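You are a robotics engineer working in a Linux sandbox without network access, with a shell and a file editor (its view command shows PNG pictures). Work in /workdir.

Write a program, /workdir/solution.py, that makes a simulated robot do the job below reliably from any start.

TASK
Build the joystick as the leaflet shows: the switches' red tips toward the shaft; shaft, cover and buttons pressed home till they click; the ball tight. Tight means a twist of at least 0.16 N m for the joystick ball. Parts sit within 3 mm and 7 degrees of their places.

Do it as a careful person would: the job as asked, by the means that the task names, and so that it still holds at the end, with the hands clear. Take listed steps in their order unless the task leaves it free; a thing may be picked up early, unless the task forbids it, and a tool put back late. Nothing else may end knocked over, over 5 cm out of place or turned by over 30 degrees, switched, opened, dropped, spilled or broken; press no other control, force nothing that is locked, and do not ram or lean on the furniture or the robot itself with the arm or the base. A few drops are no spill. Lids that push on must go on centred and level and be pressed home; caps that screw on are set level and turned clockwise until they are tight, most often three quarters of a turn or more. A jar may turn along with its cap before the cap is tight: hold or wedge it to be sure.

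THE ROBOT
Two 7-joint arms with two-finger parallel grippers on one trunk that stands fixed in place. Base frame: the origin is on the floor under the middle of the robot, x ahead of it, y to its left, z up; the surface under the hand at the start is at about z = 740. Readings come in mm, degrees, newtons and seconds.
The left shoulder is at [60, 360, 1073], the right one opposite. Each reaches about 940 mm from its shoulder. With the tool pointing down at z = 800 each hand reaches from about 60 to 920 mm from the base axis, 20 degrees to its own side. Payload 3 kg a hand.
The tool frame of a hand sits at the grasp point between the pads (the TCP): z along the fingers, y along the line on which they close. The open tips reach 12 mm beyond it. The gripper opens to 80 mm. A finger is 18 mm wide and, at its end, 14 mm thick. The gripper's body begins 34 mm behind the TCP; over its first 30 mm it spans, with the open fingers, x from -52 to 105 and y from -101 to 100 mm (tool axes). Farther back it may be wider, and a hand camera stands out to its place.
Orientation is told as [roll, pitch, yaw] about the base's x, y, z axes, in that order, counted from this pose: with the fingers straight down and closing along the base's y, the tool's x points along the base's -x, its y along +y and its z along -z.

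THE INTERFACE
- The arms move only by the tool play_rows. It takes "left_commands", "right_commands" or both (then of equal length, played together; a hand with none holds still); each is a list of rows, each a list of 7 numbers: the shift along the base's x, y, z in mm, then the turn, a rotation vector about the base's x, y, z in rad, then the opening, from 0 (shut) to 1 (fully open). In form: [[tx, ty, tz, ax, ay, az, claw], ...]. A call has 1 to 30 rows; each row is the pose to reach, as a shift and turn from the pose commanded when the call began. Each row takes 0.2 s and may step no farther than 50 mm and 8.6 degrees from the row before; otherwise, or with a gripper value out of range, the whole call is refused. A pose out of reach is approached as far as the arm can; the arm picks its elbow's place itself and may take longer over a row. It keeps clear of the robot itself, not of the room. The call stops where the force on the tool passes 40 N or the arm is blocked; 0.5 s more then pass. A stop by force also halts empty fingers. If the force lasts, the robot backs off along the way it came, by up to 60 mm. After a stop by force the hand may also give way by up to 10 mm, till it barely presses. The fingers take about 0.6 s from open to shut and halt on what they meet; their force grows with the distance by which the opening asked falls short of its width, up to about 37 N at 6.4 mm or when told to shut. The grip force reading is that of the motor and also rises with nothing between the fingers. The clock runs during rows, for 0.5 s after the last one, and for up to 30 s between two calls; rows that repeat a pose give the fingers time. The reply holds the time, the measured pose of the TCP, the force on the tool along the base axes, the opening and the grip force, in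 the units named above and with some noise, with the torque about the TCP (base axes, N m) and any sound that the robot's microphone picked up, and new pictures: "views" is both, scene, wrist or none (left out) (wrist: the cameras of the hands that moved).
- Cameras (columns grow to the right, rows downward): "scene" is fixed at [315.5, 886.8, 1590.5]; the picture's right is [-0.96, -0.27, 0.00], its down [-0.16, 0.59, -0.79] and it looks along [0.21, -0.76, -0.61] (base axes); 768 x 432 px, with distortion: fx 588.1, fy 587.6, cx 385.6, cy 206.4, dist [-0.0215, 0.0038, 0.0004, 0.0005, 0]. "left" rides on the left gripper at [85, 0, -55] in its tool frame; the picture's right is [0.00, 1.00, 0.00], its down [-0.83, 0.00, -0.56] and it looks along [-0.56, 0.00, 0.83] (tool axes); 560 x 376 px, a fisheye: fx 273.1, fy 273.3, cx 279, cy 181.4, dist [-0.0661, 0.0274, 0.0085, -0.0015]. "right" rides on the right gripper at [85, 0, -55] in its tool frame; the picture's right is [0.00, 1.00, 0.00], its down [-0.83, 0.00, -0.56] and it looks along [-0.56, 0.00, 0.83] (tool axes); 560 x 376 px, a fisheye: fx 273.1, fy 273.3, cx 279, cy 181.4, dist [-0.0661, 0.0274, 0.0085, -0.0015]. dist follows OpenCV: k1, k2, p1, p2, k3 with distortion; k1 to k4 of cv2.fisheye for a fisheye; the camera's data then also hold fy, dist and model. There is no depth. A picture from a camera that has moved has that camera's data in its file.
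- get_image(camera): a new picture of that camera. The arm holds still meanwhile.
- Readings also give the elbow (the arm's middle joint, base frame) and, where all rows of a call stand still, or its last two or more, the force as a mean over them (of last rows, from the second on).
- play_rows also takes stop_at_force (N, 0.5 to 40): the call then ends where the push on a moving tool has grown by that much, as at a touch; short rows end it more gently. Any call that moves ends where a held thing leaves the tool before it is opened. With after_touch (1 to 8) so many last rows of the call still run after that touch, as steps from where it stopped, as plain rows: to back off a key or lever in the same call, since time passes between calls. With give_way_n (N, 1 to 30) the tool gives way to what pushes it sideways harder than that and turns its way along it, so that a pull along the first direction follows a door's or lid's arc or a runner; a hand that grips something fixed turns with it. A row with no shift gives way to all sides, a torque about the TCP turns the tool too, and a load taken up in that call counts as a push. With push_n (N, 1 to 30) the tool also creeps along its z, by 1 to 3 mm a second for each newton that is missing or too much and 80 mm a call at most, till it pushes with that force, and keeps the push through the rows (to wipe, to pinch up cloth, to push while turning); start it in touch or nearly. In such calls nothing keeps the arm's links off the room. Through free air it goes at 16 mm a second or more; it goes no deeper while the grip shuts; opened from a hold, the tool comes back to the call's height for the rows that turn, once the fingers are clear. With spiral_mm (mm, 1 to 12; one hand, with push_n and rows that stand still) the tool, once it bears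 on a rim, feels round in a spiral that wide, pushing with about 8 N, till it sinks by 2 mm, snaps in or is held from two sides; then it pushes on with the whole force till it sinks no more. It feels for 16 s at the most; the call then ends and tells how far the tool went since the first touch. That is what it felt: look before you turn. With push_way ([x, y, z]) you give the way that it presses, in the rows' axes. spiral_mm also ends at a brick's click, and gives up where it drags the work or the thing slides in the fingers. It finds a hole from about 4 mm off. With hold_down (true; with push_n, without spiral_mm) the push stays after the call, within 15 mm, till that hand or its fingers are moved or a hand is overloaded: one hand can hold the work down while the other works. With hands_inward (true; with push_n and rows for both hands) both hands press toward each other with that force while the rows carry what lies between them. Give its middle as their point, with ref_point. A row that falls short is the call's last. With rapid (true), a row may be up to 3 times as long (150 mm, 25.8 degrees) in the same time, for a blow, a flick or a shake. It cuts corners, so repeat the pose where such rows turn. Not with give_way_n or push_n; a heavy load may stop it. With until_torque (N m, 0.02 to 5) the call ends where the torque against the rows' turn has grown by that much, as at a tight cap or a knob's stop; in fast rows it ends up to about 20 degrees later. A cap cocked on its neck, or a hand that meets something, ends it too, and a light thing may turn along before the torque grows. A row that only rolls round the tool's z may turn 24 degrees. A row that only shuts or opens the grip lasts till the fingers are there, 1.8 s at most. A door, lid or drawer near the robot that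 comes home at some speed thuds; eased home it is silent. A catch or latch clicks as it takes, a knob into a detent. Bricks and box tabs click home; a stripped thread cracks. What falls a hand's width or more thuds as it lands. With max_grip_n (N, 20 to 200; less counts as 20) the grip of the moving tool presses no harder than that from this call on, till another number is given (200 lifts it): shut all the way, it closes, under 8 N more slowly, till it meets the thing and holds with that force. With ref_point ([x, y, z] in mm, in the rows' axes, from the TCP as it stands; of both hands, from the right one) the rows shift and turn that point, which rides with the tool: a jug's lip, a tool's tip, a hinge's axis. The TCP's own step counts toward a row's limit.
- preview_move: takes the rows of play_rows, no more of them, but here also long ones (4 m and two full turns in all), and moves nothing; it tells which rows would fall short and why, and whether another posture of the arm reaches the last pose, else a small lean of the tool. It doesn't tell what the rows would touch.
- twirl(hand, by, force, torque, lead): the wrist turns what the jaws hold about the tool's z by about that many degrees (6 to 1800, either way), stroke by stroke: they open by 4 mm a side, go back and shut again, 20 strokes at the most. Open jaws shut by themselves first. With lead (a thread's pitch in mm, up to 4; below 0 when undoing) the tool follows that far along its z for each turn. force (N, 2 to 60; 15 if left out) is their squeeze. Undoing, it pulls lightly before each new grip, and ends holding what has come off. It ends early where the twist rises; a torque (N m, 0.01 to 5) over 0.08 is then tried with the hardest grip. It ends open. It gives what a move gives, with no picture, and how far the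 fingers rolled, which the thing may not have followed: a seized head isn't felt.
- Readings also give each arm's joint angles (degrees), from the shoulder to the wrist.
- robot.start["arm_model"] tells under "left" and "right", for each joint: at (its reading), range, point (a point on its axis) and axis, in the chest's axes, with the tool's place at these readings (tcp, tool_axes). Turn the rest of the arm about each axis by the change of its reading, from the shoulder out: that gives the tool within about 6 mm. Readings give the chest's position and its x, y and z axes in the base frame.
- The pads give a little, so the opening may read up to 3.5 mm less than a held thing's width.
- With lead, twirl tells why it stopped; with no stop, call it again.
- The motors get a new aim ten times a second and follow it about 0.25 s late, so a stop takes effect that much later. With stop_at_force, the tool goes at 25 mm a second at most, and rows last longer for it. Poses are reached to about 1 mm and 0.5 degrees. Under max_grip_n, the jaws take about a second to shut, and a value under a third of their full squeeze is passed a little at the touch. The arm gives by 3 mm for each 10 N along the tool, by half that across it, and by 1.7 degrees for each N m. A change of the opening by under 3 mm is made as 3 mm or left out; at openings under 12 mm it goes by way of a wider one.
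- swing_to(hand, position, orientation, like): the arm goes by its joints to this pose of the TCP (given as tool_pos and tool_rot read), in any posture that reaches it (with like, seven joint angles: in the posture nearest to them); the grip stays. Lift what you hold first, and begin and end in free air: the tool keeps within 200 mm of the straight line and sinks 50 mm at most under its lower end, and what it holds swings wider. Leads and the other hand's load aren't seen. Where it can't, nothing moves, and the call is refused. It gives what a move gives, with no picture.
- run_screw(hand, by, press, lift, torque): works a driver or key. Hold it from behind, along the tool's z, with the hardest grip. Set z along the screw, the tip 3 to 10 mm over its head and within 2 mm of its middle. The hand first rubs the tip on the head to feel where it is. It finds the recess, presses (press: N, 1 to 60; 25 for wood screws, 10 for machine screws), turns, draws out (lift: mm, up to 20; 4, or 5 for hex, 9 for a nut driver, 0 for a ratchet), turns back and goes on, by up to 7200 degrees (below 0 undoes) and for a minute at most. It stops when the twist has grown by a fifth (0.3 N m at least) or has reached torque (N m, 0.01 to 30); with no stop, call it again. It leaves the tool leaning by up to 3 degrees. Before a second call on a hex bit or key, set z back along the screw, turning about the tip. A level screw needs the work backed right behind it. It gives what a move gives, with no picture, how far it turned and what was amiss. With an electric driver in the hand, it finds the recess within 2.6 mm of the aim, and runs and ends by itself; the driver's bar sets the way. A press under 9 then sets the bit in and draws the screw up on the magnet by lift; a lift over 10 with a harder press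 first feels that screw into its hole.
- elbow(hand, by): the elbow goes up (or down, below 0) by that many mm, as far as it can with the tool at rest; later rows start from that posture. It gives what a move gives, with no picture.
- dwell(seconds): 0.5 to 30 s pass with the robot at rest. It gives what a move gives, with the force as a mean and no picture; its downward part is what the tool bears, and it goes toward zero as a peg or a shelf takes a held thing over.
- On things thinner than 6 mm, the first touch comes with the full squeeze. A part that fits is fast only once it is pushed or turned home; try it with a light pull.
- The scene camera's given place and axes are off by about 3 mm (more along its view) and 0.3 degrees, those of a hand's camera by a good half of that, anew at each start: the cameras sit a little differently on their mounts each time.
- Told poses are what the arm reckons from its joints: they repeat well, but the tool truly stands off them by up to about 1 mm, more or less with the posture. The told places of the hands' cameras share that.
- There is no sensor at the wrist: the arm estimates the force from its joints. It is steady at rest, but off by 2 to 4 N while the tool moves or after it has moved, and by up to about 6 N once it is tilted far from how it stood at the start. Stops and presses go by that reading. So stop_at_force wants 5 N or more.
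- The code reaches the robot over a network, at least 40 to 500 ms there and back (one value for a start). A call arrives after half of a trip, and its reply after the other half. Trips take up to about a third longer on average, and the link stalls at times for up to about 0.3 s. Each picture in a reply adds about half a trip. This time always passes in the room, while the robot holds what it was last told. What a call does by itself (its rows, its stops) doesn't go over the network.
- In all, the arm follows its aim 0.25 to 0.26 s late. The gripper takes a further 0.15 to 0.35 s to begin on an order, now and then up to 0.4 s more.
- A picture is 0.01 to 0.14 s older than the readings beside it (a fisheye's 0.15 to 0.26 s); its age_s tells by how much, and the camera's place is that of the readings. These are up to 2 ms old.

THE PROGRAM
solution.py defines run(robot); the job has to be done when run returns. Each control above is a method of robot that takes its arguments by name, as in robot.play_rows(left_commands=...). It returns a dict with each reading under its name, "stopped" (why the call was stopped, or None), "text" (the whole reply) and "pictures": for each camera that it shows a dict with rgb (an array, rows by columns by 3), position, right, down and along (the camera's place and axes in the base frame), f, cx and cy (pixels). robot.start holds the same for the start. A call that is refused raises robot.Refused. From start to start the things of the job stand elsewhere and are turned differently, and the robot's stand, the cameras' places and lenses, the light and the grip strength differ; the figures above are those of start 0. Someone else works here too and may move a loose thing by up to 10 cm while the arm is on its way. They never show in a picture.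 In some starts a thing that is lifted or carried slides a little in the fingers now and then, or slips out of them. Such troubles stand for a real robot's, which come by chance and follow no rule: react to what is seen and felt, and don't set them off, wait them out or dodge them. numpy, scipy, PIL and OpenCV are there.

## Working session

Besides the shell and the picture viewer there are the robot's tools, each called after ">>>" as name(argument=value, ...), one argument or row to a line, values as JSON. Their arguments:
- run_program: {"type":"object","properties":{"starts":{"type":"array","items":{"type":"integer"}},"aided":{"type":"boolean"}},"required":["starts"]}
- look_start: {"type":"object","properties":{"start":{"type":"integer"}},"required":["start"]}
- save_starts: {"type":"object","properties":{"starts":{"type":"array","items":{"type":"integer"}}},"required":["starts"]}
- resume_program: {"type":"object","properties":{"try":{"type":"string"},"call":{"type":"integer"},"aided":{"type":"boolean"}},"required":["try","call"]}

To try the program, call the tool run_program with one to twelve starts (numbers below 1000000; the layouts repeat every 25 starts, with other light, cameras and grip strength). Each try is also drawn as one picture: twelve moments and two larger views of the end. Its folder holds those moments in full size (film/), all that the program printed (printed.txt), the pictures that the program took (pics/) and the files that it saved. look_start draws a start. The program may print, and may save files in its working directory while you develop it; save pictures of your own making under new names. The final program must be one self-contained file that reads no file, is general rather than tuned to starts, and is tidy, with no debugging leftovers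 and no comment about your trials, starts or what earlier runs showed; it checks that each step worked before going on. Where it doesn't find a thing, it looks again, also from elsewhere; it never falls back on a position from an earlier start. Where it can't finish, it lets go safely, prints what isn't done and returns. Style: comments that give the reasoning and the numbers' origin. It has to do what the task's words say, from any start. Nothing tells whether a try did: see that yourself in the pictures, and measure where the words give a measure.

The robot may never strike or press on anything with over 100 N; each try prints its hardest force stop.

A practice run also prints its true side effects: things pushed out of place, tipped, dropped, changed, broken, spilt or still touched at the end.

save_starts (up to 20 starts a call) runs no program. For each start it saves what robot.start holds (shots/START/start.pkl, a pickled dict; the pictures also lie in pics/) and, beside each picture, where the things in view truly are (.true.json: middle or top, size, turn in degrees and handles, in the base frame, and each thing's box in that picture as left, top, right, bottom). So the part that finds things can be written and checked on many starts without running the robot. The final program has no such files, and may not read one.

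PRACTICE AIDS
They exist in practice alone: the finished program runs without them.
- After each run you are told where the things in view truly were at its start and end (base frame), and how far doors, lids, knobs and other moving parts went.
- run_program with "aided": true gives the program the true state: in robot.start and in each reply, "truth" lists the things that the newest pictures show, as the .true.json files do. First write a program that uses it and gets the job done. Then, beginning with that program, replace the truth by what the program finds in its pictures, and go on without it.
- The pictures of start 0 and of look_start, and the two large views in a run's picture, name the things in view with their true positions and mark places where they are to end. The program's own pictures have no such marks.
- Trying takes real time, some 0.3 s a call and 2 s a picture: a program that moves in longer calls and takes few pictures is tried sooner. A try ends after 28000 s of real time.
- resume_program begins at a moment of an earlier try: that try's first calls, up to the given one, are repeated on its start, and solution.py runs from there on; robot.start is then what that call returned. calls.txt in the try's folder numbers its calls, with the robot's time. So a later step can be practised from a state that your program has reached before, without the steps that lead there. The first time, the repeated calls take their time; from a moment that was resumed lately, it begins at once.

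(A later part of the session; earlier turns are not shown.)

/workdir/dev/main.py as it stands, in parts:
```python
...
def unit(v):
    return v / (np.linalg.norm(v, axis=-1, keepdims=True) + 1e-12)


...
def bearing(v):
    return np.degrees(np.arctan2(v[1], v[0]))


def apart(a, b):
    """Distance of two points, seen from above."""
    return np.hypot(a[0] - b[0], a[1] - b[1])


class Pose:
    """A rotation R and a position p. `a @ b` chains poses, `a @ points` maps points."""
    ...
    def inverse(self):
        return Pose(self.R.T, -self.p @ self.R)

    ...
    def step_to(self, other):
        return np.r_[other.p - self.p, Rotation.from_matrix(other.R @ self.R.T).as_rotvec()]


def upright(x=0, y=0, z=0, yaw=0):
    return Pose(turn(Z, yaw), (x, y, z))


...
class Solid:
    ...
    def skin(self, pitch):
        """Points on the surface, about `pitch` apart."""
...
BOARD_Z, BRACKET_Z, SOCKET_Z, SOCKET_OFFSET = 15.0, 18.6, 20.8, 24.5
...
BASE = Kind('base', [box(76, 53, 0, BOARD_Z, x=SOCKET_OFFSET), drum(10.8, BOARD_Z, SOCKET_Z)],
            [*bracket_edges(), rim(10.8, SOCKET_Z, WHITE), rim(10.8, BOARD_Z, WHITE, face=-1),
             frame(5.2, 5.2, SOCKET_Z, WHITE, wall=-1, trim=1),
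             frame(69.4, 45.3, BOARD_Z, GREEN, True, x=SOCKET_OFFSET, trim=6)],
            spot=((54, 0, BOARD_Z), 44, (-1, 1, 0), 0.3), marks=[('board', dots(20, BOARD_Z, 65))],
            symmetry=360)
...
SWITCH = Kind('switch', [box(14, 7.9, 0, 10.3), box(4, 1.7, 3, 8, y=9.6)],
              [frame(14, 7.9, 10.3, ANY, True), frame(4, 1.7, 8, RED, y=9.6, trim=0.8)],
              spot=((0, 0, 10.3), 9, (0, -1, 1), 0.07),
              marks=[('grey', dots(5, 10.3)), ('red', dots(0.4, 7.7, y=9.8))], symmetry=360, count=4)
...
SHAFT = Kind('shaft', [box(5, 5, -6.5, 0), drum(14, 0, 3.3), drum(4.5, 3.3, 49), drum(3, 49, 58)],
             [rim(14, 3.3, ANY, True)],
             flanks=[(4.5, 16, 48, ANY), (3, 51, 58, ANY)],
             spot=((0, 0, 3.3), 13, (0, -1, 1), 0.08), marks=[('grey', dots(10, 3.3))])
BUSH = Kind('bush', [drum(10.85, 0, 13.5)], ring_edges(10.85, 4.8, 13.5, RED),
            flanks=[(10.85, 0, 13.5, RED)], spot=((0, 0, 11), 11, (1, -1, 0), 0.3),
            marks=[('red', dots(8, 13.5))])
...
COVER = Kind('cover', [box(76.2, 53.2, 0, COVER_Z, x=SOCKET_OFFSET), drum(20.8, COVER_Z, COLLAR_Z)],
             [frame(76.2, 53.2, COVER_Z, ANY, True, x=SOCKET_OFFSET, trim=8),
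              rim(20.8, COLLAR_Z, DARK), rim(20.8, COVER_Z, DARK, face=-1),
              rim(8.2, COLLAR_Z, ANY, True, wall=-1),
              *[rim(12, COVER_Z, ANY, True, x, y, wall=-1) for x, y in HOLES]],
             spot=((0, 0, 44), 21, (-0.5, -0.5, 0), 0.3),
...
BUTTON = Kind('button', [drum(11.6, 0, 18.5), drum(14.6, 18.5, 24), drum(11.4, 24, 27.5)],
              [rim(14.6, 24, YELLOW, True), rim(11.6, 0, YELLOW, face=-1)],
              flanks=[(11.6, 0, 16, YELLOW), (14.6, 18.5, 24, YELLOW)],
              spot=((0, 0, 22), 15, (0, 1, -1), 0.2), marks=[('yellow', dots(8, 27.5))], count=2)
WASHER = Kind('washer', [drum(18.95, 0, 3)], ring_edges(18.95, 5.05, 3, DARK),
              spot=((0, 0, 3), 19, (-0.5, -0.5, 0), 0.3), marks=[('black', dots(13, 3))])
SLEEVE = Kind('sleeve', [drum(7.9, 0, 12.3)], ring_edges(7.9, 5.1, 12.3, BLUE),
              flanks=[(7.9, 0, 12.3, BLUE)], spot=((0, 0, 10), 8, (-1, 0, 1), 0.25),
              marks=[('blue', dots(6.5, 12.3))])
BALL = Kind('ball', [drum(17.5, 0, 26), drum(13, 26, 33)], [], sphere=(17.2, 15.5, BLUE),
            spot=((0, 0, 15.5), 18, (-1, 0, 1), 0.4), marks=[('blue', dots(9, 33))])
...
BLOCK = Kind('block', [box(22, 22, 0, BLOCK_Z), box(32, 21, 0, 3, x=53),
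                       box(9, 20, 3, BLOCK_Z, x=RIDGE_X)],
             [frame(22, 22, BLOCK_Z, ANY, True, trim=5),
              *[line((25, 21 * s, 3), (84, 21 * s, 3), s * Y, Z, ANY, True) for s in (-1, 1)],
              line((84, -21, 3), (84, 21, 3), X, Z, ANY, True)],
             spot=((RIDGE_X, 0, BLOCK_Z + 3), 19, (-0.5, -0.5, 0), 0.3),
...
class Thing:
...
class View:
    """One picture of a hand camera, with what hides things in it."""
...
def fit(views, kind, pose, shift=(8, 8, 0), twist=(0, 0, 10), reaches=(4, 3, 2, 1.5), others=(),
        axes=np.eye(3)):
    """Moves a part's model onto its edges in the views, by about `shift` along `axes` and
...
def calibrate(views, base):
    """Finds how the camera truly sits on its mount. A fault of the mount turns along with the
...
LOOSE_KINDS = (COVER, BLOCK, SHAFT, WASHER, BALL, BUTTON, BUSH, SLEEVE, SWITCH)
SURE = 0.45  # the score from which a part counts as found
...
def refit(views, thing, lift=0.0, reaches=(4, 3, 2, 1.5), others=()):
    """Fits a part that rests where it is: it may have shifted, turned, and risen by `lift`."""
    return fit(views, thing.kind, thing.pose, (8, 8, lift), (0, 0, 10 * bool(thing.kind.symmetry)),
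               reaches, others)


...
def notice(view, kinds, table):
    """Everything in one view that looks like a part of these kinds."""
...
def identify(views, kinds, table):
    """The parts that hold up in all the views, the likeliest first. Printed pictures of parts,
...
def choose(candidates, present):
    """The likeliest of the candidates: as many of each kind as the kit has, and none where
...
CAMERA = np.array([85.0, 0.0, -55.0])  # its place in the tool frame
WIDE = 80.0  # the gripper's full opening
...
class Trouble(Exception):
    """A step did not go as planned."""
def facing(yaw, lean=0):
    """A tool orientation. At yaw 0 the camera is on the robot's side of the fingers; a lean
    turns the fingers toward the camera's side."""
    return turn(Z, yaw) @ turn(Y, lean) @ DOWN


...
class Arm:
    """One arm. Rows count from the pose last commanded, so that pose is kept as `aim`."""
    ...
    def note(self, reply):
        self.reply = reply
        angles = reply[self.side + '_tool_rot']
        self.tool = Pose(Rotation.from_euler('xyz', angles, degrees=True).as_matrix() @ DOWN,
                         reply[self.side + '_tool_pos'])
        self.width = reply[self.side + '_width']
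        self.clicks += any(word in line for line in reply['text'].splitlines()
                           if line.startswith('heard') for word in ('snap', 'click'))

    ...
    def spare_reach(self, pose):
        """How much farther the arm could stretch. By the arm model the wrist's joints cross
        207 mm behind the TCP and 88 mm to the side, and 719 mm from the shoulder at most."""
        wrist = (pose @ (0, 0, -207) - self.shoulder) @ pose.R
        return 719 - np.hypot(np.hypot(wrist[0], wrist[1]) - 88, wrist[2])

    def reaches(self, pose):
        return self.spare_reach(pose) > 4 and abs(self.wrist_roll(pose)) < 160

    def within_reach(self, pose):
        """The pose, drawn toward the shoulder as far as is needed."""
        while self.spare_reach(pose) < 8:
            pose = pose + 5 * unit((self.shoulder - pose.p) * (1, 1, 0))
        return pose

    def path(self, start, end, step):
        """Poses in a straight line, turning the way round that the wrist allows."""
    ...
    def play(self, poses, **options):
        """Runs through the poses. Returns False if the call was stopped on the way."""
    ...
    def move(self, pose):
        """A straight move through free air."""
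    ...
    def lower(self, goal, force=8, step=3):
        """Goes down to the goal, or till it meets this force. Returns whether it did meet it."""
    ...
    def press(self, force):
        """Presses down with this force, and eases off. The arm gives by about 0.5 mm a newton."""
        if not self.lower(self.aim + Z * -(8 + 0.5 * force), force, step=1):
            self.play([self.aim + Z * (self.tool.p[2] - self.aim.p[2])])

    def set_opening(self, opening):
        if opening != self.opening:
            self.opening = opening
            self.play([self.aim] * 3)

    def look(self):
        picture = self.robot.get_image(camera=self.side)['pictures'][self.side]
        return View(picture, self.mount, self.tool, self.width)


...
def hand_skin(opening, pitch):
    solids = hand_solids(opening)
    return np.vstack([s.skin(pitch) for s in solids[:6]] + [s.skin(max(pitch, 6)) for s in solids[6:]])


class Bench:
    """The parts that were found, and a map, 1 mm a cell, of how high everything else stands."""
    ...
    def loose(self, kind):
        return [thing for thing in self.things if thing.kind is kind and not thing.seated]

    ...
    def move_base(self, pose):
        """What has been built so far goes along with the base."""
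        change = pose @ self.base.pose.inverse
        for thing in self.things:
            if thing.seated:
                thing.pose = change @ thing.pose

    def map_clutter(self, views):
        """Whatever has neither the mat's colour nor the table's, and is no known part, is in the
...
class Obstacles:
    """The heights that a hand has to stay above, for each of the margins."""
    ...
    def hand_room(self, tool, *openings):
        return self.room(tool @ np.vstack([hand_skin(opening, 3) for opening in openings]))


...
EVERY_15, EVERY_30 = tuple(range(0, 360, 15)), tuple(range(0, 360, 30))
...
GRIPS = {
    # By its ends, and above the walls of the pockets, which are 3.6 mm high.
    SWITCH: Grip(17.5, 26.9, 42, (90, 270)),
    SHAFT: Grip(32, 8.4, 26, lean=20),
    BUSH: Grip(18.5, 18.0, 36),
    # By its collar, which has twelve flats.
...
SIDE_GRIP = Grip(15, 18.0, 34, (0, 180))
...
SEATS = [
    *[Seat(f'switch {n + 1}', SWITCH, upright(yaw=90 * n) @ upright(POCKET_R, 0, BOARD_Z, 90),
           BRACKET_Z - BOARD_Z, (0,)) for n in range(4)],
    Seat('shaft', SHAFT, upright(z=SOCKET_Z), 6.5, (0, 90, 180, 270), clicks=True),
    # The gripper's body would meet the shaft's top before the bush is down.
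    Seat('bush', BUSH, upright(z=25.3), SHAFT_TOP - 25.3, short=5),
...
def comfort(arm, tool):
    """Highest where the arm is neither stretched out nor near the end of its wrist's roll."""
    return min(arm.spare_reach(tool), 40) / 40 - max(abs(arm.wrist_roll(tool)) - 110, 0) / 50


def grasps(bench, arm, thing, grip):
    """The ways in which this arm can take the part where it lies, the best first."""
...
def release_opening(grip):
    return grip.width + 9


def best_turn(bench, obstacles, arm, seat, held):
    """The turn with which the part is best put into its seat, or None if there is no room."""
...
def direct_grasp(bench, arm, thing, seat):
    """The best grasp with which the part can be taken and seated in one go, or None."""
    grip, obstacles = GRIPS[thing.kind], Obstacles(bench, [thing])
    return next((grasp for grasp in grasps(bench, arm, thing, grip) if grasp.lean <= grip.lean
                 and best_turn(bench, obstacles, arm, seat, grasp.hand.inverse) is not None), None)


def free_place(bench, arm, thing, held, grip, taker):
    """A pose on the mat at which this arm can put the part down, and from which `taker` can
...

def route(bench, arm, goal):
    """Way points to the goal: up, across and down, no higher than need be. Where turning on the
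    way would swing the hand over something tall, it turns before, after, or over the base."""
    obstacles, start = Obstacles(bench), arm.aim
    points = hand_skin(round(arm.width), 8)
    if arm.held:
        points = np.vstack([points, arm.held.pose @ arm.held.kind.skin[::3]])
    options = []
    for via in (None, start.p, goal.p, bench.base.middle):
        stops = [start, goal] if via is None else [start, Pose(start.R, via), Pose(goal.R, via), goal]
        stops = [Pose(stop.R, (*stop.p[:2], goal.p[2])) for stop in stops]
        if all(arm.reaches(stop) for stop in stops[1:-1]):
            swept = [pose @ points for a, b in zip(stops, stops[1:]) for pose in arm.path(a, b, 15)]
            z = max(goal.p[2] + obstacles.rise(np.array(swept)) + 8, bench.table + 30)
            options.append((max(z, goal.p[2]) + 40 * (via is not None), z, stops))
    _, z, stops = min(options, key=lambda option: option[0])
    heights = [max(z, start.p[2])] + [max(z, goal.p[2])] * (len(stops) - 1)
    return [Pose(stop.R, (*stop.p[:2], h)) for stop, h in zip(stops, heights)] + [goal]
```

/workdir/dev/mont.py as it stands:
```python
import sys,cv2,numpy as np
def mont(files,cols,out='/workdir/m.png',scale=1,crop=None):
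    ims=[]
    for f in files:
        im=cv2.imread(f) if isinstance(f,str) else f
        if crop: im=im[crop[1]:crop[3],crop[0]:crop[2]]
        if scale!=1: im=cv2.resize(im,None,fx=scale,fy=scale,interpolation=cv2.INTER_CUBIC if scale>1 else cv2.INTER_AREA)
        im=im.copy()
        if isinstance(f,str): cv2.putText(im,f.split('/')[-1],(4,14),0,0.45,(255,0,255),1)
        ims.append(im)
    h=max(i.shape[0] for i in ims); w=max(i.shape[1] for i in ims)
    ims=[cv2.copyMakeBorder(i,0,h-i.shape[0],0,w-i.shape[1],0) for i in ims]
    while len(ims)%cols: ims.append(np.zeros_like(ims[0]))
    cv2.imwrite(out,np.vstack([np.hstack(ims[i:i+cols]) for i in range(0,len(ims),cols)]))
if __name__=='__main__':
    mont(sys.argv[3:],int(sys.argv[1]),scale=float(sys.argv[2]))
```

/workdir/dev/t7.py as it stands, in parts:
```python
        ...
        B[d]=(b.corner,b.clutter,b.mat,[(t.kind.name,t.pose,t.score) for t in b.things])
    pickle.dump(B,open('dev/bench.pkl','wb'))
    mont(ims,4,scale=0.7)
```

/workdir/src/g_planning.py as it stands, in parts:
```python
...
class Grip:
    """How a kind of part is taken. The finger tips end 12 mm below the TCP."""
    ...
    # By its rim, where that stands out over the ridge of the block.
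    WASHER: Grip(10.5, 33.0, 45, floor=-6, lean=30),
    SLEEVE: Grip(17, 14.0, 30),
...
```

View /workdir/m.png

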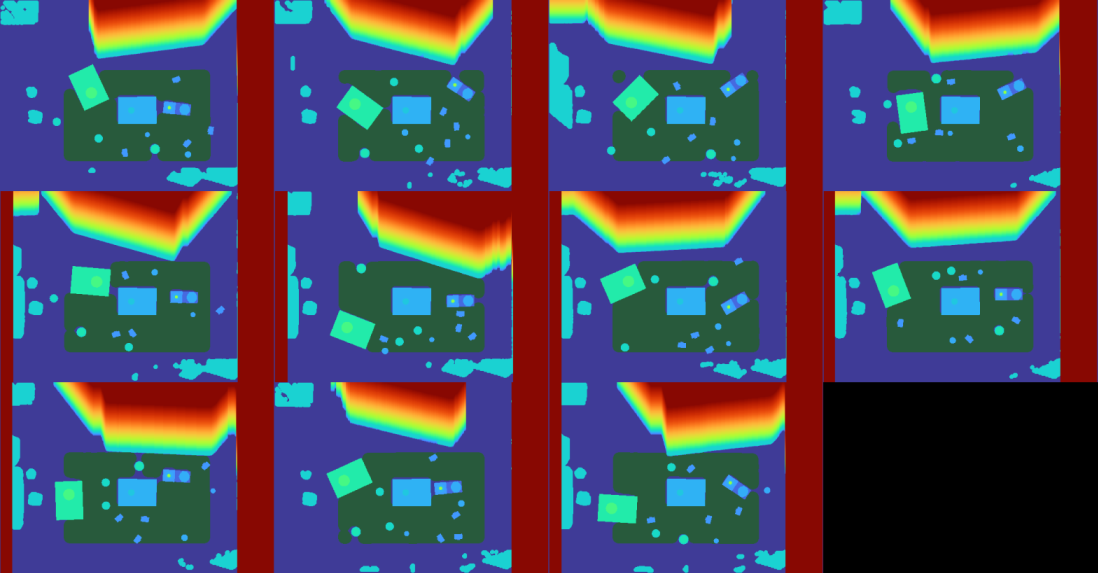

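```bash
cd /workdir && cat > src/h_job.py <<'E'


# --------------------------------------------------------------------------------- the job

TABLE_GUESS = 740  # from the data sheet; the true height is felt with the finger tips
BALL_TORQUE = 0.3  # N m. The task asks for 0.16, and the wrist's reading is off by up to 0.1.

# Camera places over the base's middle, and the hand's lean there.
SURVEY = ([((-120, y, 310), 20) for y in (240, 90, -80, -230)]
          + [((-20, y, 280), 2) for y in (-150, 0, 150)])


class Job:
    def __init__(self, robot):
        self.robot = robot
        self.left, self.right = Arm(robot, 'left'), Arm(robot, 'right')
        self.bench = None
        self.done = []

    # ---- getting about

    def travel(self, arm, goal):
        other = self.left if arm is self.right else self.right
        if apart(other.aim.p, other.parking.p) > 20:
            for pose in route(self.bench, other, other.parking):
                other.move(pose)
        for pose in route(self.bench, arm, goal):
            arm.move(pose)

    def look_from(self, camera, lean):
        """A picture from high above the table."""
        arm, R = self.right, facing(0, lean)
        arm.move(arm.within_reach(Pose(R, camera - R @ CAMERA)))
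        return arm.look()

    def look_down(self, arm, tool, height):
        """A picture of the place that `tool` is over, from `height` above that pose. The hand
        steps aside so that the camera looks down steeply: then a fault in height matters little."""
        aside = unit(tool.R[:, 0] * (1, 1, 0)) * np.clip(40 - (tool.R @ CAMERA)[:2] @ unit(tool.R[:2, 0]), -45, 0)
        self.travel(arm, clear_above(self.bench, arm, arm.within_reach(tool + aside + Z * height)))
        return arm.look()

    # ---- finding

    def find_base(self):
        for camera in ((480, -180, 1120), (520, 50, 1120), (620, -250, 1100), (420, -330, 1120)):
            found = notice(self.look_from(np.array(camera), 12), [BASE], TABLE_GUESS)
            if found:
                return max(found, key=lambda thing: thing.score)
        raise Trouble('the base is not to be seen')

    def set_up(self):
        """Finds the base, the camera's true place on the hand, the parts and the table's height."""
        arm = self.right
        self.left.move(self.left.parking)
        base = self.find_base()
        views, heading = [], bearing(base.pose.p - arm.shoulder)
        for yaw in (-100, -10, 80, 170):
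            R = facing(heading + yaw)
            pose = arm.within_reach(Pose(R, base.pose.p + Z * 115 + R @ (-45, 0, 0)))
            if not views:
                arm.move(pose + Z * 60)
            arm.move(pose)
            views.append(arm.look())
        arm.mount, pose = calibrate(views, base.pose)
        self.bench = Bench(Thing(BASE, pose, seated=True))
        self.survey()
        rise = self.feel_board() - BOARD_Z - self.bench.table
        self.bench.table += rise
        for thing in self.bench.things:
            thing.pose += Z * rise
        arm.mount, self.bench.base.pose = calibrate(views, self.bench.base.pose)

    def feel_board(self):
        """The height of the base's board, by touching its bare end."""
        arm, obstacles = self.right, Obstacles(self.bench)
        spot = self.bench.base.pose @ (62, 0, BOARD_Z + 12)
        tools = [Pose(facing(yaw), spot) for yaw in EVERY_15]
        tool = max((tool for tool in tools if arm.reaches(tool)),
                   key=lambda tool: obstacles.hand_room(tool + Z * 6, 0) + comfort(arm, tool))
        arm.set_opening(0)
        self.travel(arm, tool + Z * 25)
        if not arm.lower(tool + Z * -20, force=6, step=1.6):
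            raise Trouble('the base is not where it was seen')
        return arm.tool.p[2] - 12

    def survey(self):
        """Looks over the whole table, and finds all loose parts anew."""
        bench, arm = self.bench, self.right
        arm.move(Pose(arm.aim.R, (*arm.aim.p[:2], max(arm.aim.p[2], bench.table + 200))))
        arm.set_opening(WIDE)
        middle = bench.base.middle * (1, 1, 0) + Z * bench.table
        views = [self.look_from(middle + place, lean) for place, lean in SURVEY]
        built = [thing for thing in bench.things if thing.seated]
        kinds = [kind for kind in LOOSE_KINDS if sum(t.kind is kind for t in built) < kind.count]
        bench.things = choose(identify(views, kinds, bench.table), built)
        bench.map_clutter(views)

    def find_again(self, views, thing, reaches=(7, 5, 3, 2, 1.5)):
        """Fits a part close up, where it was last seen."""
        others = [other for other in self.bench.things
                  if other is not thing and apart(other.middle, thing.middle) < 150]
        seen = refit(views, thing, 0.5, reaches, others)
        trace('again', seen, thing)
        if seen.score < SURE:
            raise Trouble(f'the {thing.kind.name} is no longer where it was')
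        thing.pose = seen.pose

    # ---- taking

    def pick(self, grasp):
        arm, thing, grip, bench = grasp.arm, grasp.thing, grasp.grip, self.bench
        blocks = bench.loose(BLOCK) if thing.kind in (SHAFT, WASHER) else []
        views = [self.look_down(arm, thing.pose @ grasp.hand, 75)]
        arm.set_opening(grip.opening)
        self.find_again(views, thing)
        self.travel(arm, thing.pose @ grasp.hand + Z * (thing.kind.skin[:, 2].max() - grip.height + 12 + 25))
        views.append(arm.look())
        self.find_again(views, thing, (4, 3, 2, 1.5))
        tool = thing.pose @ grasp.hand
        for block in blocks:
            # The shaft's square foot is out of sight, but its hole is square with the block.
            self.find_again(views, block)
            thing.pose = upright(*thing.pose.p, block.pose.yaw)
        arm.move(Pose(tool.R, (*tool.p[:2], arm.aim.p[2])))
        if arm.lower(tool, step=4):
            raise Trouble(f'the fingers met something on their way to the {thing.kind.name}')
        arm.set_opening(0)
        if abs(arm.width - grip.width) > 2.5:
            arm.set_opening(grip.opening)
            raise Trouble(f'the fingers did not close on the {thing.kind.name} as they should')
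        held = arm.tool.inverse @ thing.pose
        # Closing, the fingers draw the part to their middle and square its flats with themselves.
        if thing.kind.symmetry:
            held.R = grasp.hand.inverse.R
        held.p[1] = 0
        arm.held = Thing(thing.kind, held)
        bench.things.remove(thing)
        self.check_held(arm, arm.look())

    def check_held(self, arm, view):
        held = arm.held
        pose = view.tool @ held.pose
        axes = np.c_[np.cross(view.tool.R[:, 1], Z), view.tool.R[:, 1], Z]
        seen = fit([view], held.kind, pose, (2, 0.5, 2), (0.5, 3, 2 * bool(held.kind.symmetry)), axes=axes)
        trace('held', seen, Thing(held.kind, pose), axes)

    def let_go(self, arm, opening):
        """Opens the fingers and rises clear of the part, which is returned."""
        thing = Thing(arm.held.kind, arm.tool @ arm.held.pose)
        arm.held = None
        arm.set_opening(opening)
        self.bench.things.append(thing)
        top = (thing.pose @ thing.kind.skin)[:, 2].max()
        arm.move(arm.aim + Z * max(top + 25 - arm.aim.p[2], 15))
        return thing

    def put_down(self, arm, pose, grip):
        tool = pose @ arm.held.pose.inverse
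        self.travel(arm, tool + Z * 10)
        arm.lower(tool + Z * -4, force=6, step=2)
        thing = self.let_go(arm, release_opening(grip))
        thing.pose = upright(*thing.pose.p[:2], self.bench.table, thing.pose.yaw)

    def fetch(self, thing):
        """Moves a part to where the right hand can take it properly. Returns whether it could."""
        for arm, grip in ((a, g) for g in [GRIPS[thing.kind]] + [SIDE_GRIP] * (thing.kind is SWITCH)
                          for a in (self.right, self.left)):
            for grasp in grasps(self.bench, arm, thing, grip)[:3]:
                place = free_place(self.bench, arm, thing, grasp.hand.inverse, grip, self.right)
                if place:
                    trace('fetch', arm.side, thing, grasp.lean, place.p)
                    self.pick(grasp)
                    self.put_down(arm, place, grip)
                    return True
        return False

    def take(self, seat):
        """Gets a part for the seat into the right hand."""
        for _ in range(3):
            things = self.bench.loose(seat.kind)
            if not things:
                raise Trouble(f'no loose {seat.kind.name} is to be seen')
            options = [direct_grasp(self.bench, self.right, thing, seat) for thing in things]
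            if any(options):
                return self.pick(max(filter(None, options), key=lambda grasp: grasp.merit))
            if not any(self.fetch(thing) for thing in things):
                break
        raise Trouble(f'there is no way to get at the {seat.kind.name}')

    # ---- seating

    def track_base(self, views, arm):
        """Fits the base again, or the cover once that is on: a touch may have shifted it."""
        bench = self.bench
        anchor = next((t for t in bench.things if t.kind is COVER and t.seated), bench.base)
        others = [thing for thing in bench.things if thing.seated and thing not in (anchor, bench.base)]
        if arm.held:
            others += [Thing(arm.held.kind, view.tool @ arm.held.pose) for view in views]
        seen = refit(views, anchor, 0.3, (6, 4, 3, 2, 1.5), others)
        trace('base', seen, anchor)
        if seen.score > SURE:
            bench.move_base(seen.pose @ anchor.pose.inverse @ bench.base.pose)

    def insert(self, seat):
        arm, bench = self.right, self.bench
        angle = best_turn(bench, Obstacles(bench), arm, seat, arm.held.pose)
        if angle is None:
            raise Trouble(f'there is no room to seat the {seat.name}')

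        def tool(height):
            return bench.base.pose @ seat.pose @ upright(z=height, yaw=angle) @ arm.held.pose.inverse

        views = [self.look_down(arm, tool(seat.entry), 35)]
        self.track_base(views, arm)
        self.travel(arm, tool(seat.entry + 10))
        views.append(arm.look())
        self.track_base(views, arm)
        self.check_held(arm, views[-1])
        arm.move(tool(seat.entry + 4))
        clicks = arm.clicks
        arm.lower(tool(-3), step=2)
        trace('gap', arm.tool.p - tool(0).p)
        if arm.tool.p[2] - tool(0).p[2] > seat.short + 2 + 3 * seat.clicks:
            raise Trouble(f'the {seat.name} does not go in')
        if seat.clicks:
            arm.press(28)
            trace('pressed', arm.tool.p - tool(0).p, arm.clicks - clicks)
        if seat.kind is BALL:
            self.screw_on()
        thing = self.let_go(arm, release_opening(GRIPS[seat.kind]))
        thing.pose, thing.seated = bench.base.pose @ seat.pose, True
        views = [self.look_down(arm, Pose(arm.aim.R, tool0(arm, thing)), 70)]
        self.track_base(views, arm)
        others = [other for other in bench.things if other.seated and other is not thing]
        trace('seated', refit(views, thing, 0, others=others), thing)

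    def screw_on(self):
        arm = self.right
        for _ in range(6):
            arm.note(self.robot.twirl(hand=arm.side, by=720, force=20, torque=BALL_TORQUE, lead=1.0))
            arm.aim, arm.opening = arm.tool, arm.width
            if arm.reply['stopped']:
                break

    def install(self, seat):
        for _ in range(3):
            try:
                if not self.right.held:
                    self.take(seat)
                self.insert(seat)
                self.done.append(seat)
                return
            except Trouble as trouble:
                print(f'{seat.name}: {trouble}')
                if self.right.held or self.left.held:
                    raise
                self.travel(self.right, self.right.aim + Z * 100)
                self.survey()
        raise Trouble(f'the {seat.name} could not be fitted')

    def build(self):
        self.set_up()
        for seat in SEATS:
            self.install(seat)
        self.travel(self.right, self.right.parking)


def tool0(arm, thing):
    return thing.pose.p + Z * GRIPS[thing.kind].height


def run(robot):
    job = Job(robot)
    try:
        job.build()
        print('The joystick is built.')
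    except Trouble as trouble:
        print(f'Stopped: {trouble}. Not done:', ', '.join(s.name for s in SEATS if s not in job.done))
E
python - <<'E'
p='/workdir/src/g_planning.py'; s=open(p).read()
s=s.replace('''def route(bench, arm, goal):''','''def carried_points(arm):
    points = hand_skin(round(arm.width), 8)
    return np.vstack([points, arm.held.pose @ arm.held.kind.skin[::3]]) if arm.held else points


def clear_above(bench, arm, tool):
    """The pose, raised as far as it takes to be well clear of everything."""
    return tool + Z * max(0, Obstacles(bench).rise(tool @ carried_points(arm)) + 8)


def route(bench, arm, goal):''')
s=s.replace('''    obstacles, start = Obstacles(bench), arm.aim
    points = hand_skin(round(arm.width), 8)
    if arm.held:
        points = np.vstack([points, arm.held.pose @ arm.held.kind.skin[::3]])
    options = []
''','''    obstacles, start, points, options = Obstacles(bench), arm.aim, carried_points(arm), []
''')
open(p,'w').write(s)
E
cat > dev/tail.py <<'E'


# ---- debugging tail
import builtins, pickle, time, traceback
_f = open('log.txt', 'w'); _views = []; _state = {'clock': 0}
def print(*a):
    builtins.print(*a, file=_f, flush=True)
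def _s(a):
    if isinstance(a, Thing): return f'{a.kind.name}({a.pose.p[0]:.1f},{a.pose.p[1]:.1f},{a.pose.p[2]:.1f} y{a.pose.yaw:.1f} t{a.pose.tilt:.1f} s{a.score:.2f})'
    if isinstance(a, np.ndarray): return str(a.round(2).tolist())
    if isinstance(a, (float, np.floating)): return f'{a:.2f}'
    return str(a)
def trace(tag, *a):
    if len(a) >= 2 and isinstance(a[0], Thing) and isinstance(a[1], Thing):
        ax = a[2] if len(a) > 2 else np.eye(3)
        d = a[1].pose.step_to(a[0].pose); d[:3] = a[0].middle - a[1].middle
        print(f' {_state["clock"]:.0f} v{len(_views)-1} {tag}', _s(a[0]), 'd', _s(d[:3] @ ax), _s(np.degrees(d[3:] @ ax).round(1)))
        if _views: _views[-1][-1].append((tag, a[0].kind.name, a[0].pose.R, a[0].pose.p, a[0].score))
    else: print(f' {_state["clock"]:.0f} v{len(_views)-1} {tag}', *map(_s, a))
class _Spy:
    def __init__(s, robot): s.r = robot; s.n = 0; s.start = robot.start; s.Refused = robot.Refused
    def __getattr__(s, name):
        def call(**k):
            r = getattr(s.r, name)(**k); s.n += 1
            _state['clock'] = r.get('clock', _state['clock'])
            extra = [l for l in r['text'].split('\n') if l.startswith(('heard', 'fingers', 'strokes'))]
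            if name != 'get_image':
                side = k.get('hand') or ('left' if 'left_commands' in k else 'right')
                builtins.print(s.n, name, side[0], r.get('clock'), r.get(side + '_tool_pos'), r.get(side + '_tool_rot'), r.get(side + '_width'), r.get(side + '_contact_force'), r.get(side + '_moment'), {a: b for a, b in k.items() if 'commands' not in a and a != 'views'}, r['stopped'], extra, file=_c, flush=True)
                if extra or (r['stopped'] and 'changed by as much' not in r['stopped']): print(f'   #{s.n}', name, (r['stopped'] or '')[:150], *extra)
            elif r.get('truth'): _state['truth'] = r['truth']
            return r
        return call
_c = open('calls.log', 'w')
_look = Arm.look
def _look2(self):
    picture = self.robot.get_image(camera=self.side)['pictures'][self.side]
    _views.append((self.robot.n, picture, (self.mount.R, self.mount.p), (self.tool.R, self.tool.p), self.width, _state.get('truth'), []))
    return View(picture, self.mount, self.tool, self.width)
Arm.look = _look2
_install = Job.install
def _install2(self, seat):
    print(f'== {seat.name} #{self.robot.n} t={_state["clock"]:.0f}')
    b = self.bench
    _state.setdefault('saves', {})[self.robot.n] = dict(seat=seat.name, table=b.table, corner=b.corner, clutter=b.clutter[::2, ::2].astype(np.float16), mat=b.mat[::2, ::2], things=[(t.kind.name, t.pose.R, t.pose.p, t.seated) for t in b.things], mount=(self.right.mount.R, self.right.mount.p))
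    _install(self, seat)
Job.install = _install2
_run = run
def run(robot):
    t0 = time.time()
    try: _run(_Spy(robot))
    except Exception: print(traceback.format_exc())
    print(f'clock {_state["clock"]:.0f} real {time.time() - t0:.0f} cpu {time.process_time():.0f}')
    pickle.dump((_views, _state.get('saves')), open('views.pkl', 'wb'))
    builtins.print(''.join(open('log.txt').readlines()[-2:]))
E
cat > dev/build.sh <<'E'
#!/bin/bash
cd /workdir; cat src/[a-y]_*.py > dev/main.py; cat dev/main.py dev/tail.py > solution.py
E
dev/build.sh
cat > dev/t9.py <<'E'
# dry run of the planner on the stored benches
from util import *
import main,time
B=pickle.load(open('dev/bench.pkl','rb')); KN={k.name:k for k in (*LOOSE_KINDS,BASE)}
class R: start={'text':'',**{s+k:v for s,y in (('left',400),('right',-400)) for k,v in (('_tool_rot',[0,0,0]),('_tool_pos',[340,y,1055]),('_width',80))}}
for d,(corner,clutter,mat,things) in B.items():
    t0=time.time()
    T=[Thing(KN[n],p,s) for n,p,s in things]; T[0].seated=True
    b=Bench(T[0]); b.things=T; b.clutter=clutter; b.mat=mat
    blk=b.loose(BLOCK)[0]
    for t in T:
        if t.kind in (SHAFT,WASHER): t.pose=upright(*t.pose.p,blk.pose.yaw)
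    job=Job(R); job.bench=b; out=[]
    def pick(g):
        b.things.remove(g.thing); g.arm.held=Thing(g.thing.kind,g.hand.inverse)
        room=Obstacles(b).hand_room(g.thing.pose@g.hand,g.grip.opening)
        out.append(f'{g.thing.kind.name[:3]}{"L" if g.arm is job.left else ""}{"S" if g.grip is SIDE_GRIP else ""}{"/%d"%g.lean if g.lean else ""}{"!%d"%room if room<4 else ""}')
    def put(arm,pose,grip): b.things.append(Thing(arm.held.kind,pose)); arm.held=None; out[-1]+='>'
    job.pick=pick; job.put_down=put; main.trace=lambda *a:None
    for seat in SEATS:
        try: job.take(seat)
        except Trouble as e: out.append('FAIL '+str(e))
        job.right.held=None; b.things.append(Thing(seat.kind,b.base.pose@seat.pose,seated=True))
    print(d[9:],*out,round(time.time()-t0))
E
python dev/t9.py
```

```text
start1 swi swi swi swi sha bus cov but but was!1 sle bal 4
start10 swi swi swi swi!3 sha/10 bus cov/20> cov but FAIL there is no way to get at the button was!1 sle bal 4
start13 swi swi swi swiS/20> swi sha/10 bus cov/20> cov but but was/20!1 sle bal 6
start14 swi swi/20!1> swi swiS!3> swi FAIL there is no way to get at the switch sha bus cov but but/10> but was!1 sle bal/20> bal 8
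start15 swi swi swiS/10!2> swi!3 swi/40!1> swi sha bus/10> bus cov/20> cov but butL> but was!1 sle bal 8
start20 swi swi swi swi!2 sha bus cov but but was!1 sle bal/30> bal 5
start23 swi swi swi swi/20> swi sha bus cov/20> cov but but/10> but was!2 sle bal 7
start3 swi swi swi!3 swi!3 sha bus cov but but/10> but was!2 sle bal 5
start5 swi swi swi swi!3 sha bus cov but but was!1 sle bal 4
start7 swi swi swi!3 swi/40> swi sha bus covL> cov but but/10> but was!1 sle bal 6
start9 swi swi swi swi/20!3> swi sha bus cov/20> cov but FAIL there is no way to get at the button was!1 sle bal 5
```

```bash
cd /workdir && python - <<'E'
p='/workdir/src/h_job.py'; s=open(p).read()
s=s.replace('''    def take(self, seat):''','''    def gather(self):
        """Small parts far behind the base can be reached only with the hand leaning over it, so
        they are brought nearer while the base is still flat. The tall ones go first."""
        for kind in (BALL, BUTTON, BUSH, SLEEVE):
            for thing in self.bench.loose(kind):
                tool = Pose(facing(0), thing.pose.p + Z * GRIPS[kind].height)
                if max(arm.spare_reach(tool) for arm in (self.left, self.right)) < 5:
                    self.fetch(thing)

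    def take(self, seat):''')
s=s.replace('''        self.set_up()
        for seat''','''        self.set_up()
        self.gather()
        for seat''')
open(p,'w').write(s)
p='/workdir/src/g_planning.py'; s=open(p).read()
s=s.replace("Grip(10.5, 33.0, 45,","Grip(10.5, 33.0, 43,")
open(p,'w').write(s)
E
sed -i 's/^    for seat in SEATS:/    job.gather()\n    for seat in SEATS:/' dev/t9.py; dev/build.sh; python dev/t9.py
```

```text
start1 swi swi swi swi sha bus cov but but was!2 sle bal 4
start10 but/30> swi swi swi swi!3 sha/10 bus cov/20> cov but but was!2 sle bal 5
start13 swi swi swi swiS/20> swi sha/10 bus cov/20> cov but but was/20!2 sle bal 6
start14 bal/20!3> swi swi/10> swi swiS!3> swi FAIL there is no way to get at the switch sha bus cov but but/10> but was!2 sle bal 8
start15 bus/10> swi swi swiS/10!2> swi!3 swi/40!1> swi sha bus cov/20> cov but butL> but was!2 sle bal 8
start20 bal/30> swi swi swi swi!2 sha bus cov but but was!2 sle bal 5
start23 but/10> swi swi swi swi/20> swi sha bus cov/20> cov but but was!2 sle bal 6
start3 but/10> but> swi swi swi swi!3 sha bus cov but but was!2 sle bal 5
start5 swi swi swi swi!3 sha bus cov but but was!2 sle bal 4
start7 but/10> swi swi swi!3 swi/40> swi sha bus covL> cov but but was!2 sle bal 6
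start9 but/30> swi swi swi swi/20!3> swi sha bus cov/20> cov but but was!2 sle bal 6
```

>>> run_program(
  starts=[0],
  aided=true,
)

```text
start 0: the program ran to its end; ended at 151 s after 89 calls; force stops 0; side effects: stick switch is still touched; picture: runs/014_start0/film.png
truly, at the start (base frame, mm): micro switch middle [641.0, -324.0, 745.0], turned 133.0 degrees; micro switch middle [498.0, -168.0, 745.0], turned -47.0 degrees; micro switch middle [612.0, 77.0, 745.0], turned -50.0 degrees; micro switch middle [747.0, -156.0, 745.0], turned 49.0 degrees; centring bush middle [774.0, -78.0, 747.0], turned -137.0 degrees; dust washer middle [702.0, -324.0, 752.0], turned -108.0 degrees; shaft sleeve middle [535.0, -407.0, 746.0], turned 177.0 degrees; joystick shaft middle [721.0, -264.0, 777.0], turned -108.0 degrees; joystick cover middle [757.0, 111.0, 763.0], turned 81.0 degrees; fire button middle [605.0, 16.0, 754.0], turned -77.0 degrees; fire button middle [536.0, 125.0, 754.0], turned 123.0 degrees; joystick ball middle [562.0, 214.0, 756.0], turned 61.0 degrees; blue adapter middle [600.0, 275.0, 748.0], turned -98.0 degrees; parts block middle [712.0, -294.0, 745.0], turned -108.0 degrees; screw tin middle [695.0, 275.0, 750.0], turned -70.0 degrees; joystick base middle [630.0, -130.0, 750.0], turned -90.0 degrees
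truly, at the end (base frame, mm): micro switch middle [641.0, -324.0, 745.0], turned 133.0 degrees; micro switch middle [656.0, -106.0, 760.0], turned 90.0 degrees; micro switch middle [631.0, -80.0, 763.0], turned 179.0 degrees; micro switch middle [630.0, -131.0, 760.0], turned 0.0 degrees; centring bush middle [774.0, -78.0, 747.0], turned -137.0 degrees; dust washer middle [702.0, -324.0, 752.0], turned -108.0 degrees; shaft sleeve middle [535.0, -407.0, 746.0], turned 177.0 degrees; joystick shaft middle [721.0, -264.0, 777.0], turned -108.0 degrees; joystick cover middle [757.0, 111.0, 763.0], turned 81.0 degrees; fire button middle [605.0, 16.0, 754.0], turned -77.0 degrees; fire button middle [536.0, 125.0, 754.0], turned 123.0 degrees; joystick ball middle [562.0, 214.0, 756.0], turned 61.0 degrees; joystick base middle [630.0, -130.0, 750.0], turned -90.0 degrees; parts block middle [712.0, -294.0, 745.0], turned -108.0 degrees; leaflet middle [956.0, -91.0, 873.0], turned -96.0 degrees; white kit box inner wall middle [463.0, 460.0, 741.0], turned to 0.0 degrees (shut 90.0, open 0.0)
truly, parts that move: white kit box inner wall turns from 90 (shut) to 0 (open) degrees: 0 at the start, 0 to 0 on the way, 0 at the end; white kit box wall top turns from 90 (shut) to 0 (open) degrees: -0 at the start, -0 to -0 on the way, -0 at the end; white kit box right front ear turns from 90 (shut) to 0 (open) degrees: -0 at the start, -0 to -0 on the way, -0 at the end; white kit box front wall turns from 90 (shut) to 0 (open) degrees: -0 at the start, -0 to -0 on the way, -0 at the end; white kit box right side turns from 90 (shut) to 0 (open) degrees: 0 at the start, 0 to 0 on the way, 0 at the end
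Stopped: the switch 3 does not go in. Not done: switch 3, switch 4, shaft, bush, cover, button 1, button 2, washer, sleeve, ball
clock 151 real 179 cpu 23
```

```bash
cd /workdir && cat runs/014_start0/log.txt; tail -8 runs/014_start0/calls.log | cut -c1-200; grep -m3 "'stop_at_force': 6" runs/014_start0/calls.log | cut -c1-200
```

```text
== switch 1 #30 t=71
 79 v12 again switch(748.9,-157.2,740.8 y48.2 t0.0 s0.92) d [0.71, -0.15, 0.11] [0.0, 0.0, -1.0]
 80 v13 again switch(749.0,-157.2,741.3 y48.9 t0.0 s0.90) d [0.08, -0.0, 0.53] [0.0, 0.0, 0.7]
 86 v14 held switch(748.8,-156.9,742.3 y48.9 t1.9 s0.72) d [0.13, -0.12, 1.0] [-0.0, -2.0, -0.1]
 90 v15 base base(630.2,-105.4,741.0 y-90.2 t0.0 s0.70) d [0.34, 0.04, 0.34] [0.0, 0.0, 0.1]
 92 v16 base base(630.2,-105.7,741.5 y-90.2 t0.0 s0.65) d [0.05, -0.28, 0.44] [0.0, 0.0, 0.0]
 92 v16 held switch(629.8,-131.3,770.3 y-0.3 t1.4 s0.69) d [0.85, 0.09, 0.81] [-0.0, 1.7, 0.1]
 96 v16 gap [0.05, -0.24, -0.04]
 100 v17 base base(629.9,-105.1,741.3 y-90.2 t0.0 s0.69) d [-0.39, 0.63, -0.17] [0.0, 0.0, -0.0]
 100 v17 seated switch(629.9,-132.4,756.3 y-0.1 t0.0 s0.90) d [0.13, -0.16, 0.0] [0.0, 0.0, 0.1]
== switch 2 #52 t=100
 105 v18 again switch(497.4,-168.6,740.7 y-46.8 t0.0 s0.90) d [1.26, 0.12, -0.03] [0.0, 0.0, -0.4]
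 106 v19 again switch(497.4,-168.6,741.5 y-46.7 t0.0 s0.71) d [-0.07, -0.07, 0.82] [0.0, 0.0, 0.1]
 111 v20 held switch(497.8,-168.6,742.0 y-46.8 t1.6 s0.72) d [0.5, -0.01, 0.43] [0.0, 1.7, -0.0]
 117 v21 base base(629.4,-105.4,741.1 y-90.0 t0.0 s0.76) d [-0.39, -0.3, -0.21] [0.0, 0.0, 0.2]
 120 v22 base base(629.3,-105.2,740.9 y-89.9 t0.0 s0.72) d [-0.09, 0.14, -0.17] [0.0, 0.0, 0.1]
 120 v22 held switch(656.1,-105.5,770.6 y89.1 t5.7 s0.67) d [-0.51, -0.32, 1.15] [0.0, -5.7, -0.7]
 123 v22 gap [0.67, -0.23, 1.55]
 127 v23 base base(629.7,-105.4,740.8 y-90.1 t0.0 s0.81) d [0.43, -0.23, -0.19] [0.0, 0.0, -0.1]
 127 v23 seated switch(657.2,-105.2,755.8 y90.2 t0.0 s0.85) d [0.27, 0.25, 0.0] [0.0, 0.0, 0.3]
== switch 3 #72 t=127
 132 v24 again switch(609.9,77.1,740.8 y-49.9 t0.0 s0.85) d [-0.32, 0.07, 0.06] [0.0, 0.0, -0.2]
 134 v25 again switch(610.2,77.0,741.7 y-50.0 t0.0 s0.81) d [0.25, -0.14, 0.94] [0.0, 0.0, -0.1]
 139 v26 held switch(609.7,76.8,742.9 y-50.0 t1.3 s0.88) d [0.33, -0.27, 1.2] [0.1, -1.4, -0.2]
 145 v27 base base(629.9,-105.3,740.9 y-90.0 t0.0 s0.75) d [0.15, 0.15, 0.18] [0.0, 0.0, 0.0]
 148 v28 base base(629.8,-105.1,741.8 y-90.2 t0.0 s0.77) d [-0.13, 0.16, 0.84] [0.0, 0.0, -0.2]
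 148 v28 held switch(629.4,-77.5,770.5 y179.7 t1.2 s0.82) d [0.34, 0.03, 1.16] [0.0, -1.0, -0.5]
 151 v28 gap [0.76, -0.67, 2.83]
switch 3: the switch 3 does not go in
Stopped: the switch 3 does not go in. Not done: switch 3, switch 4, shaft, bush, cover, button 1, button 2, washer, sleeve, ball
clock 151 real 179 cpu 23
79 play_rows r 137.3 [610.3, 76.7, 759.3] [0.0, 0.0, -139.8] 41.7 [0.1, 0.4, -0.5] [0.13, 0.01, 0.2] {'stop_at_force': 8} None []
80 play_rows r 138.9 [610.1, 76.8, 759.4] [0.0, 0.1, -139.8] 26.9 [0.0, 0.4, -0.1] [0.11, -0.01, 0.18] {} None []
82 play_rows r 140.8 [610.6, 76.7, 798.9] [-0.1, 0.0, -139.8] 26.9 [-0.3, 1.0, -2.0] [0.03, -0.1, 0.08] {} None []
83 play_rows r 145.2 [630.2, -33.3, 812.1] [0.0, -0.1, 90.1] 26.9 [-2.5, 0.5, -1.6] [0.07, -0.24, 0.17] {} None []
85 play_rows r 147.0 [629.4, -78.3, 796.4] [0.0, -0.2, 90.1] 26.9 [-1.8, 0.1, 0.2] [-0.01, -0.22, 0.02] {} None []
86 play_rows r 147.8 [629.4, -77.9, 787.0] [0.0, -0.2, 90.2] 26.9 [-3.0, 0.4, -0.2] [-0.03, -0.24, 0.02] {} None []
88 play_rows r 149.0 [630.3, -77.6, 782.2] [0.0, -0.2, 89.7] 26.9 [-2.8, 1.1, -1.0] [-0.18, -0.25, 0.13] {} None []
89 play_rows r 151.1 [630.7, -78.5, 777.3] [0.0, -0.1, 89.7] 26.9 [-3.8, 0.0, -0.5] [-0.13, -0.33, 0.14] {'stop_at_force': 8} stopped in row 7 (right hand): the force on the tool changed by as much as
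30 play_rows r 70.8 [629.5, -166.9, 767.7] [0.0, 0.3, -0.1] 0.0 [-1.3, -0.3, 0.0] [0.0, -0.01, 0.1] {'stop_at_force': 6} stopped in row 20 (right hand): the force on the tool changed by as much as was
```

```bash
cd /workdir && cat dev/main.py dev/tail.py > solution.py && cat >> solution.py <<'E'
def _run(robot):
    arm=Arm(robot,'right'); arm.opening=0
    arm.play([arm.aim]*3,push_n=10,spiral_mm=3); print(arm.tool.p, [l for l in arm.reply['text'].split('\n') if not l.startswith(('left','right_j','right_e','chest'))])
    arm.aim=arm.tool
    arm.play([arm.aim]*3); print(arm.tool.p,arm.reply['right_contact_force'])
    arm.set_opening(36); print(arm.tool.p)
    arm.play(arm.path(arm.aim,arm.aim+Z*40,20)); print(arm.tool.p-arm.aim.p); arm.look()
E
```

```text
(no output)
```

>>> resume_program(
  try="runs/014_start0",
  call=89,
)

```text
start 0: the program ran to its end; ended at 164 s after 5 calls; force stops 0; side effects: none; picture: runs/015_start0/film.png
truly, at the start (base frame, mm): micro switch middle [641.0, -324.0, 745.0], turned 133.0 degrees; micro switch middle [498.0, -168.0, 745.0], turned -47.0 degrees; micro switch middle [612.0, 77.0, 745.0], turned -50.0 degrees; micro switch middle [747.0, -156.0, 745.0], turned 49.0 degrees; centring bush middle [774.0, -78.0, 747.0], turned -137.0 degrees; dust washer middle [702.0, -324.0, 752.0], turned -108.0 degrees; shaft sleeve middle [535.0, -407.0, 746.0], turned 177.0 degrees; joystick shaft middle [721.0, -264.0, 777.0], turned -108.0 degrees; joystick cover middle [757.0, 111.0, 763.0], turned 81.0 degrees; fire button middle [605.0, 16.0, 754.0], turned -77.0 degrees; fire button middle [536.0, 125.0, 754.0], turned 123.0 degrees; joystick ball middle [562.0, 214.0, 756.0], turned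 61.0 degrees; blue adapter middle [600.0, 275.0, 748.0], turned -98.0 degrees; parts block middle [712.0, -294.0, 745.0], turned -108.0 degrees; screw tin middle [695.0, 275.0, 750.0], turned -70.0 degrees; joystick base middle [630.0, -130.0, 750.0], turned -90.0 degrees
truly, at the end (base frame, mm): micro switch middle [641.0, -324.0, 745.0], turned 133.0 degrees; micro switch middle [655.0, -108.0, 760.0], turned 90.0 degrees; micro switch middle [629.0, -83.0, 760.0], turned -180.0 degrees; micro switch middle [630.0, -134.0, 760.0], turned 0.0 degrees; centring bush middle [774.0, -78.0, 747.0], turned -137.0 degrees; dust washer middle [702.0, -324.0, 752.0], turned -108.0 degrees; shaft sleeve middle [535.0, -407.0, 746.0], turned 177.0 degrees; joystick shaft middle [721.0, -264.0, 777.0], turned -108.0 degrees; joystick cover middle [757.0, 111.0, 763.0], turned 81.0 degrees; fire button middle [605.0, 16.0, 754.0], turned -77.0 degrees; fire button middle [536.0, 125.0, 754.0], turned 123.0 degrees; joystick ball middle [562.0, 214.0, 756.0], turned 61.0 degrees; joystick base middle [630.0, -133.0, 750.0], turned -90.0 degrees; parts block middle [712.0, -294.0, 745.0], turned -108.0 degrees; leaflet middle [956.0, -91.0, 873.0], turned -96.0 degrees; white kit box inner wall middle [463.0, 460.0, 741.0], turned to 0.0 degrees (shut 90.0, open 0.0)
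truly, parts that move: white kit box inner wall turns from 90 (shut) to 0 (open) degrees: 0 at the start, 0 to 0 on the way, 0 at the end; white kit box wall top turns from 90 (shut) to 0 (open) degrees: -0 at the start, -0 to -0 on the way, -0 at the end; white kit box right front ear turns from 90 (shut) to 0 (open) degrees: -0 at the start, -0 to -0 on the way, -0 at the end; white kit box front wall turns from 90 (shut) to 0 (open) degrees: -0 at the start, -0 to -0 on the way, -0 at the end; white kit box right side turns from 90 (shut) to 0 (open) degrees: 0 at the start, 0 to 0 on the way, 0 at the end
[0.  0.5 0.1]
clock 163 real 13 cpu 0
```

```bash
cd /workdir && cat runs/015_start0/log.txt
```

```text
   #1 play_rows stopped in row 3 (right hand): it sank and bears again, or is held from two sides; the commanded pose is now the measured one
[629.3 -81.7 774. ] ['clock: 158.8', 'right_tool_pos: [629.3, -81.7, 774.0]', 'right_tool_rot: [0.1, -0.3, 90.4]', 'right_contact_force: [-2.6, 0.4, -0.3]', 'right_mean force: [-2.6, -0.42, 6.8]', 'right_moment: [-0.18, -0.23, 0.04]', 'right_width: 26.9', 'right_finger_force: 36.7', "right joints allow a turn about the tool's z of: [210.0, -180.0]", 'the right tool went since the first touch: [-1.5, -3.4, -2.8]', 'stopped in row 3 (right hand): it sank and bears again, or is held from two sides; the commanded pose is now the measured one']
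[629.4 -81.7 774. ] [-2.5, 0.1, -1.1]
[629.3 -81.7 774. ]
[0.  0.5 0.1]
clock 163 real 13 cpu 0
```

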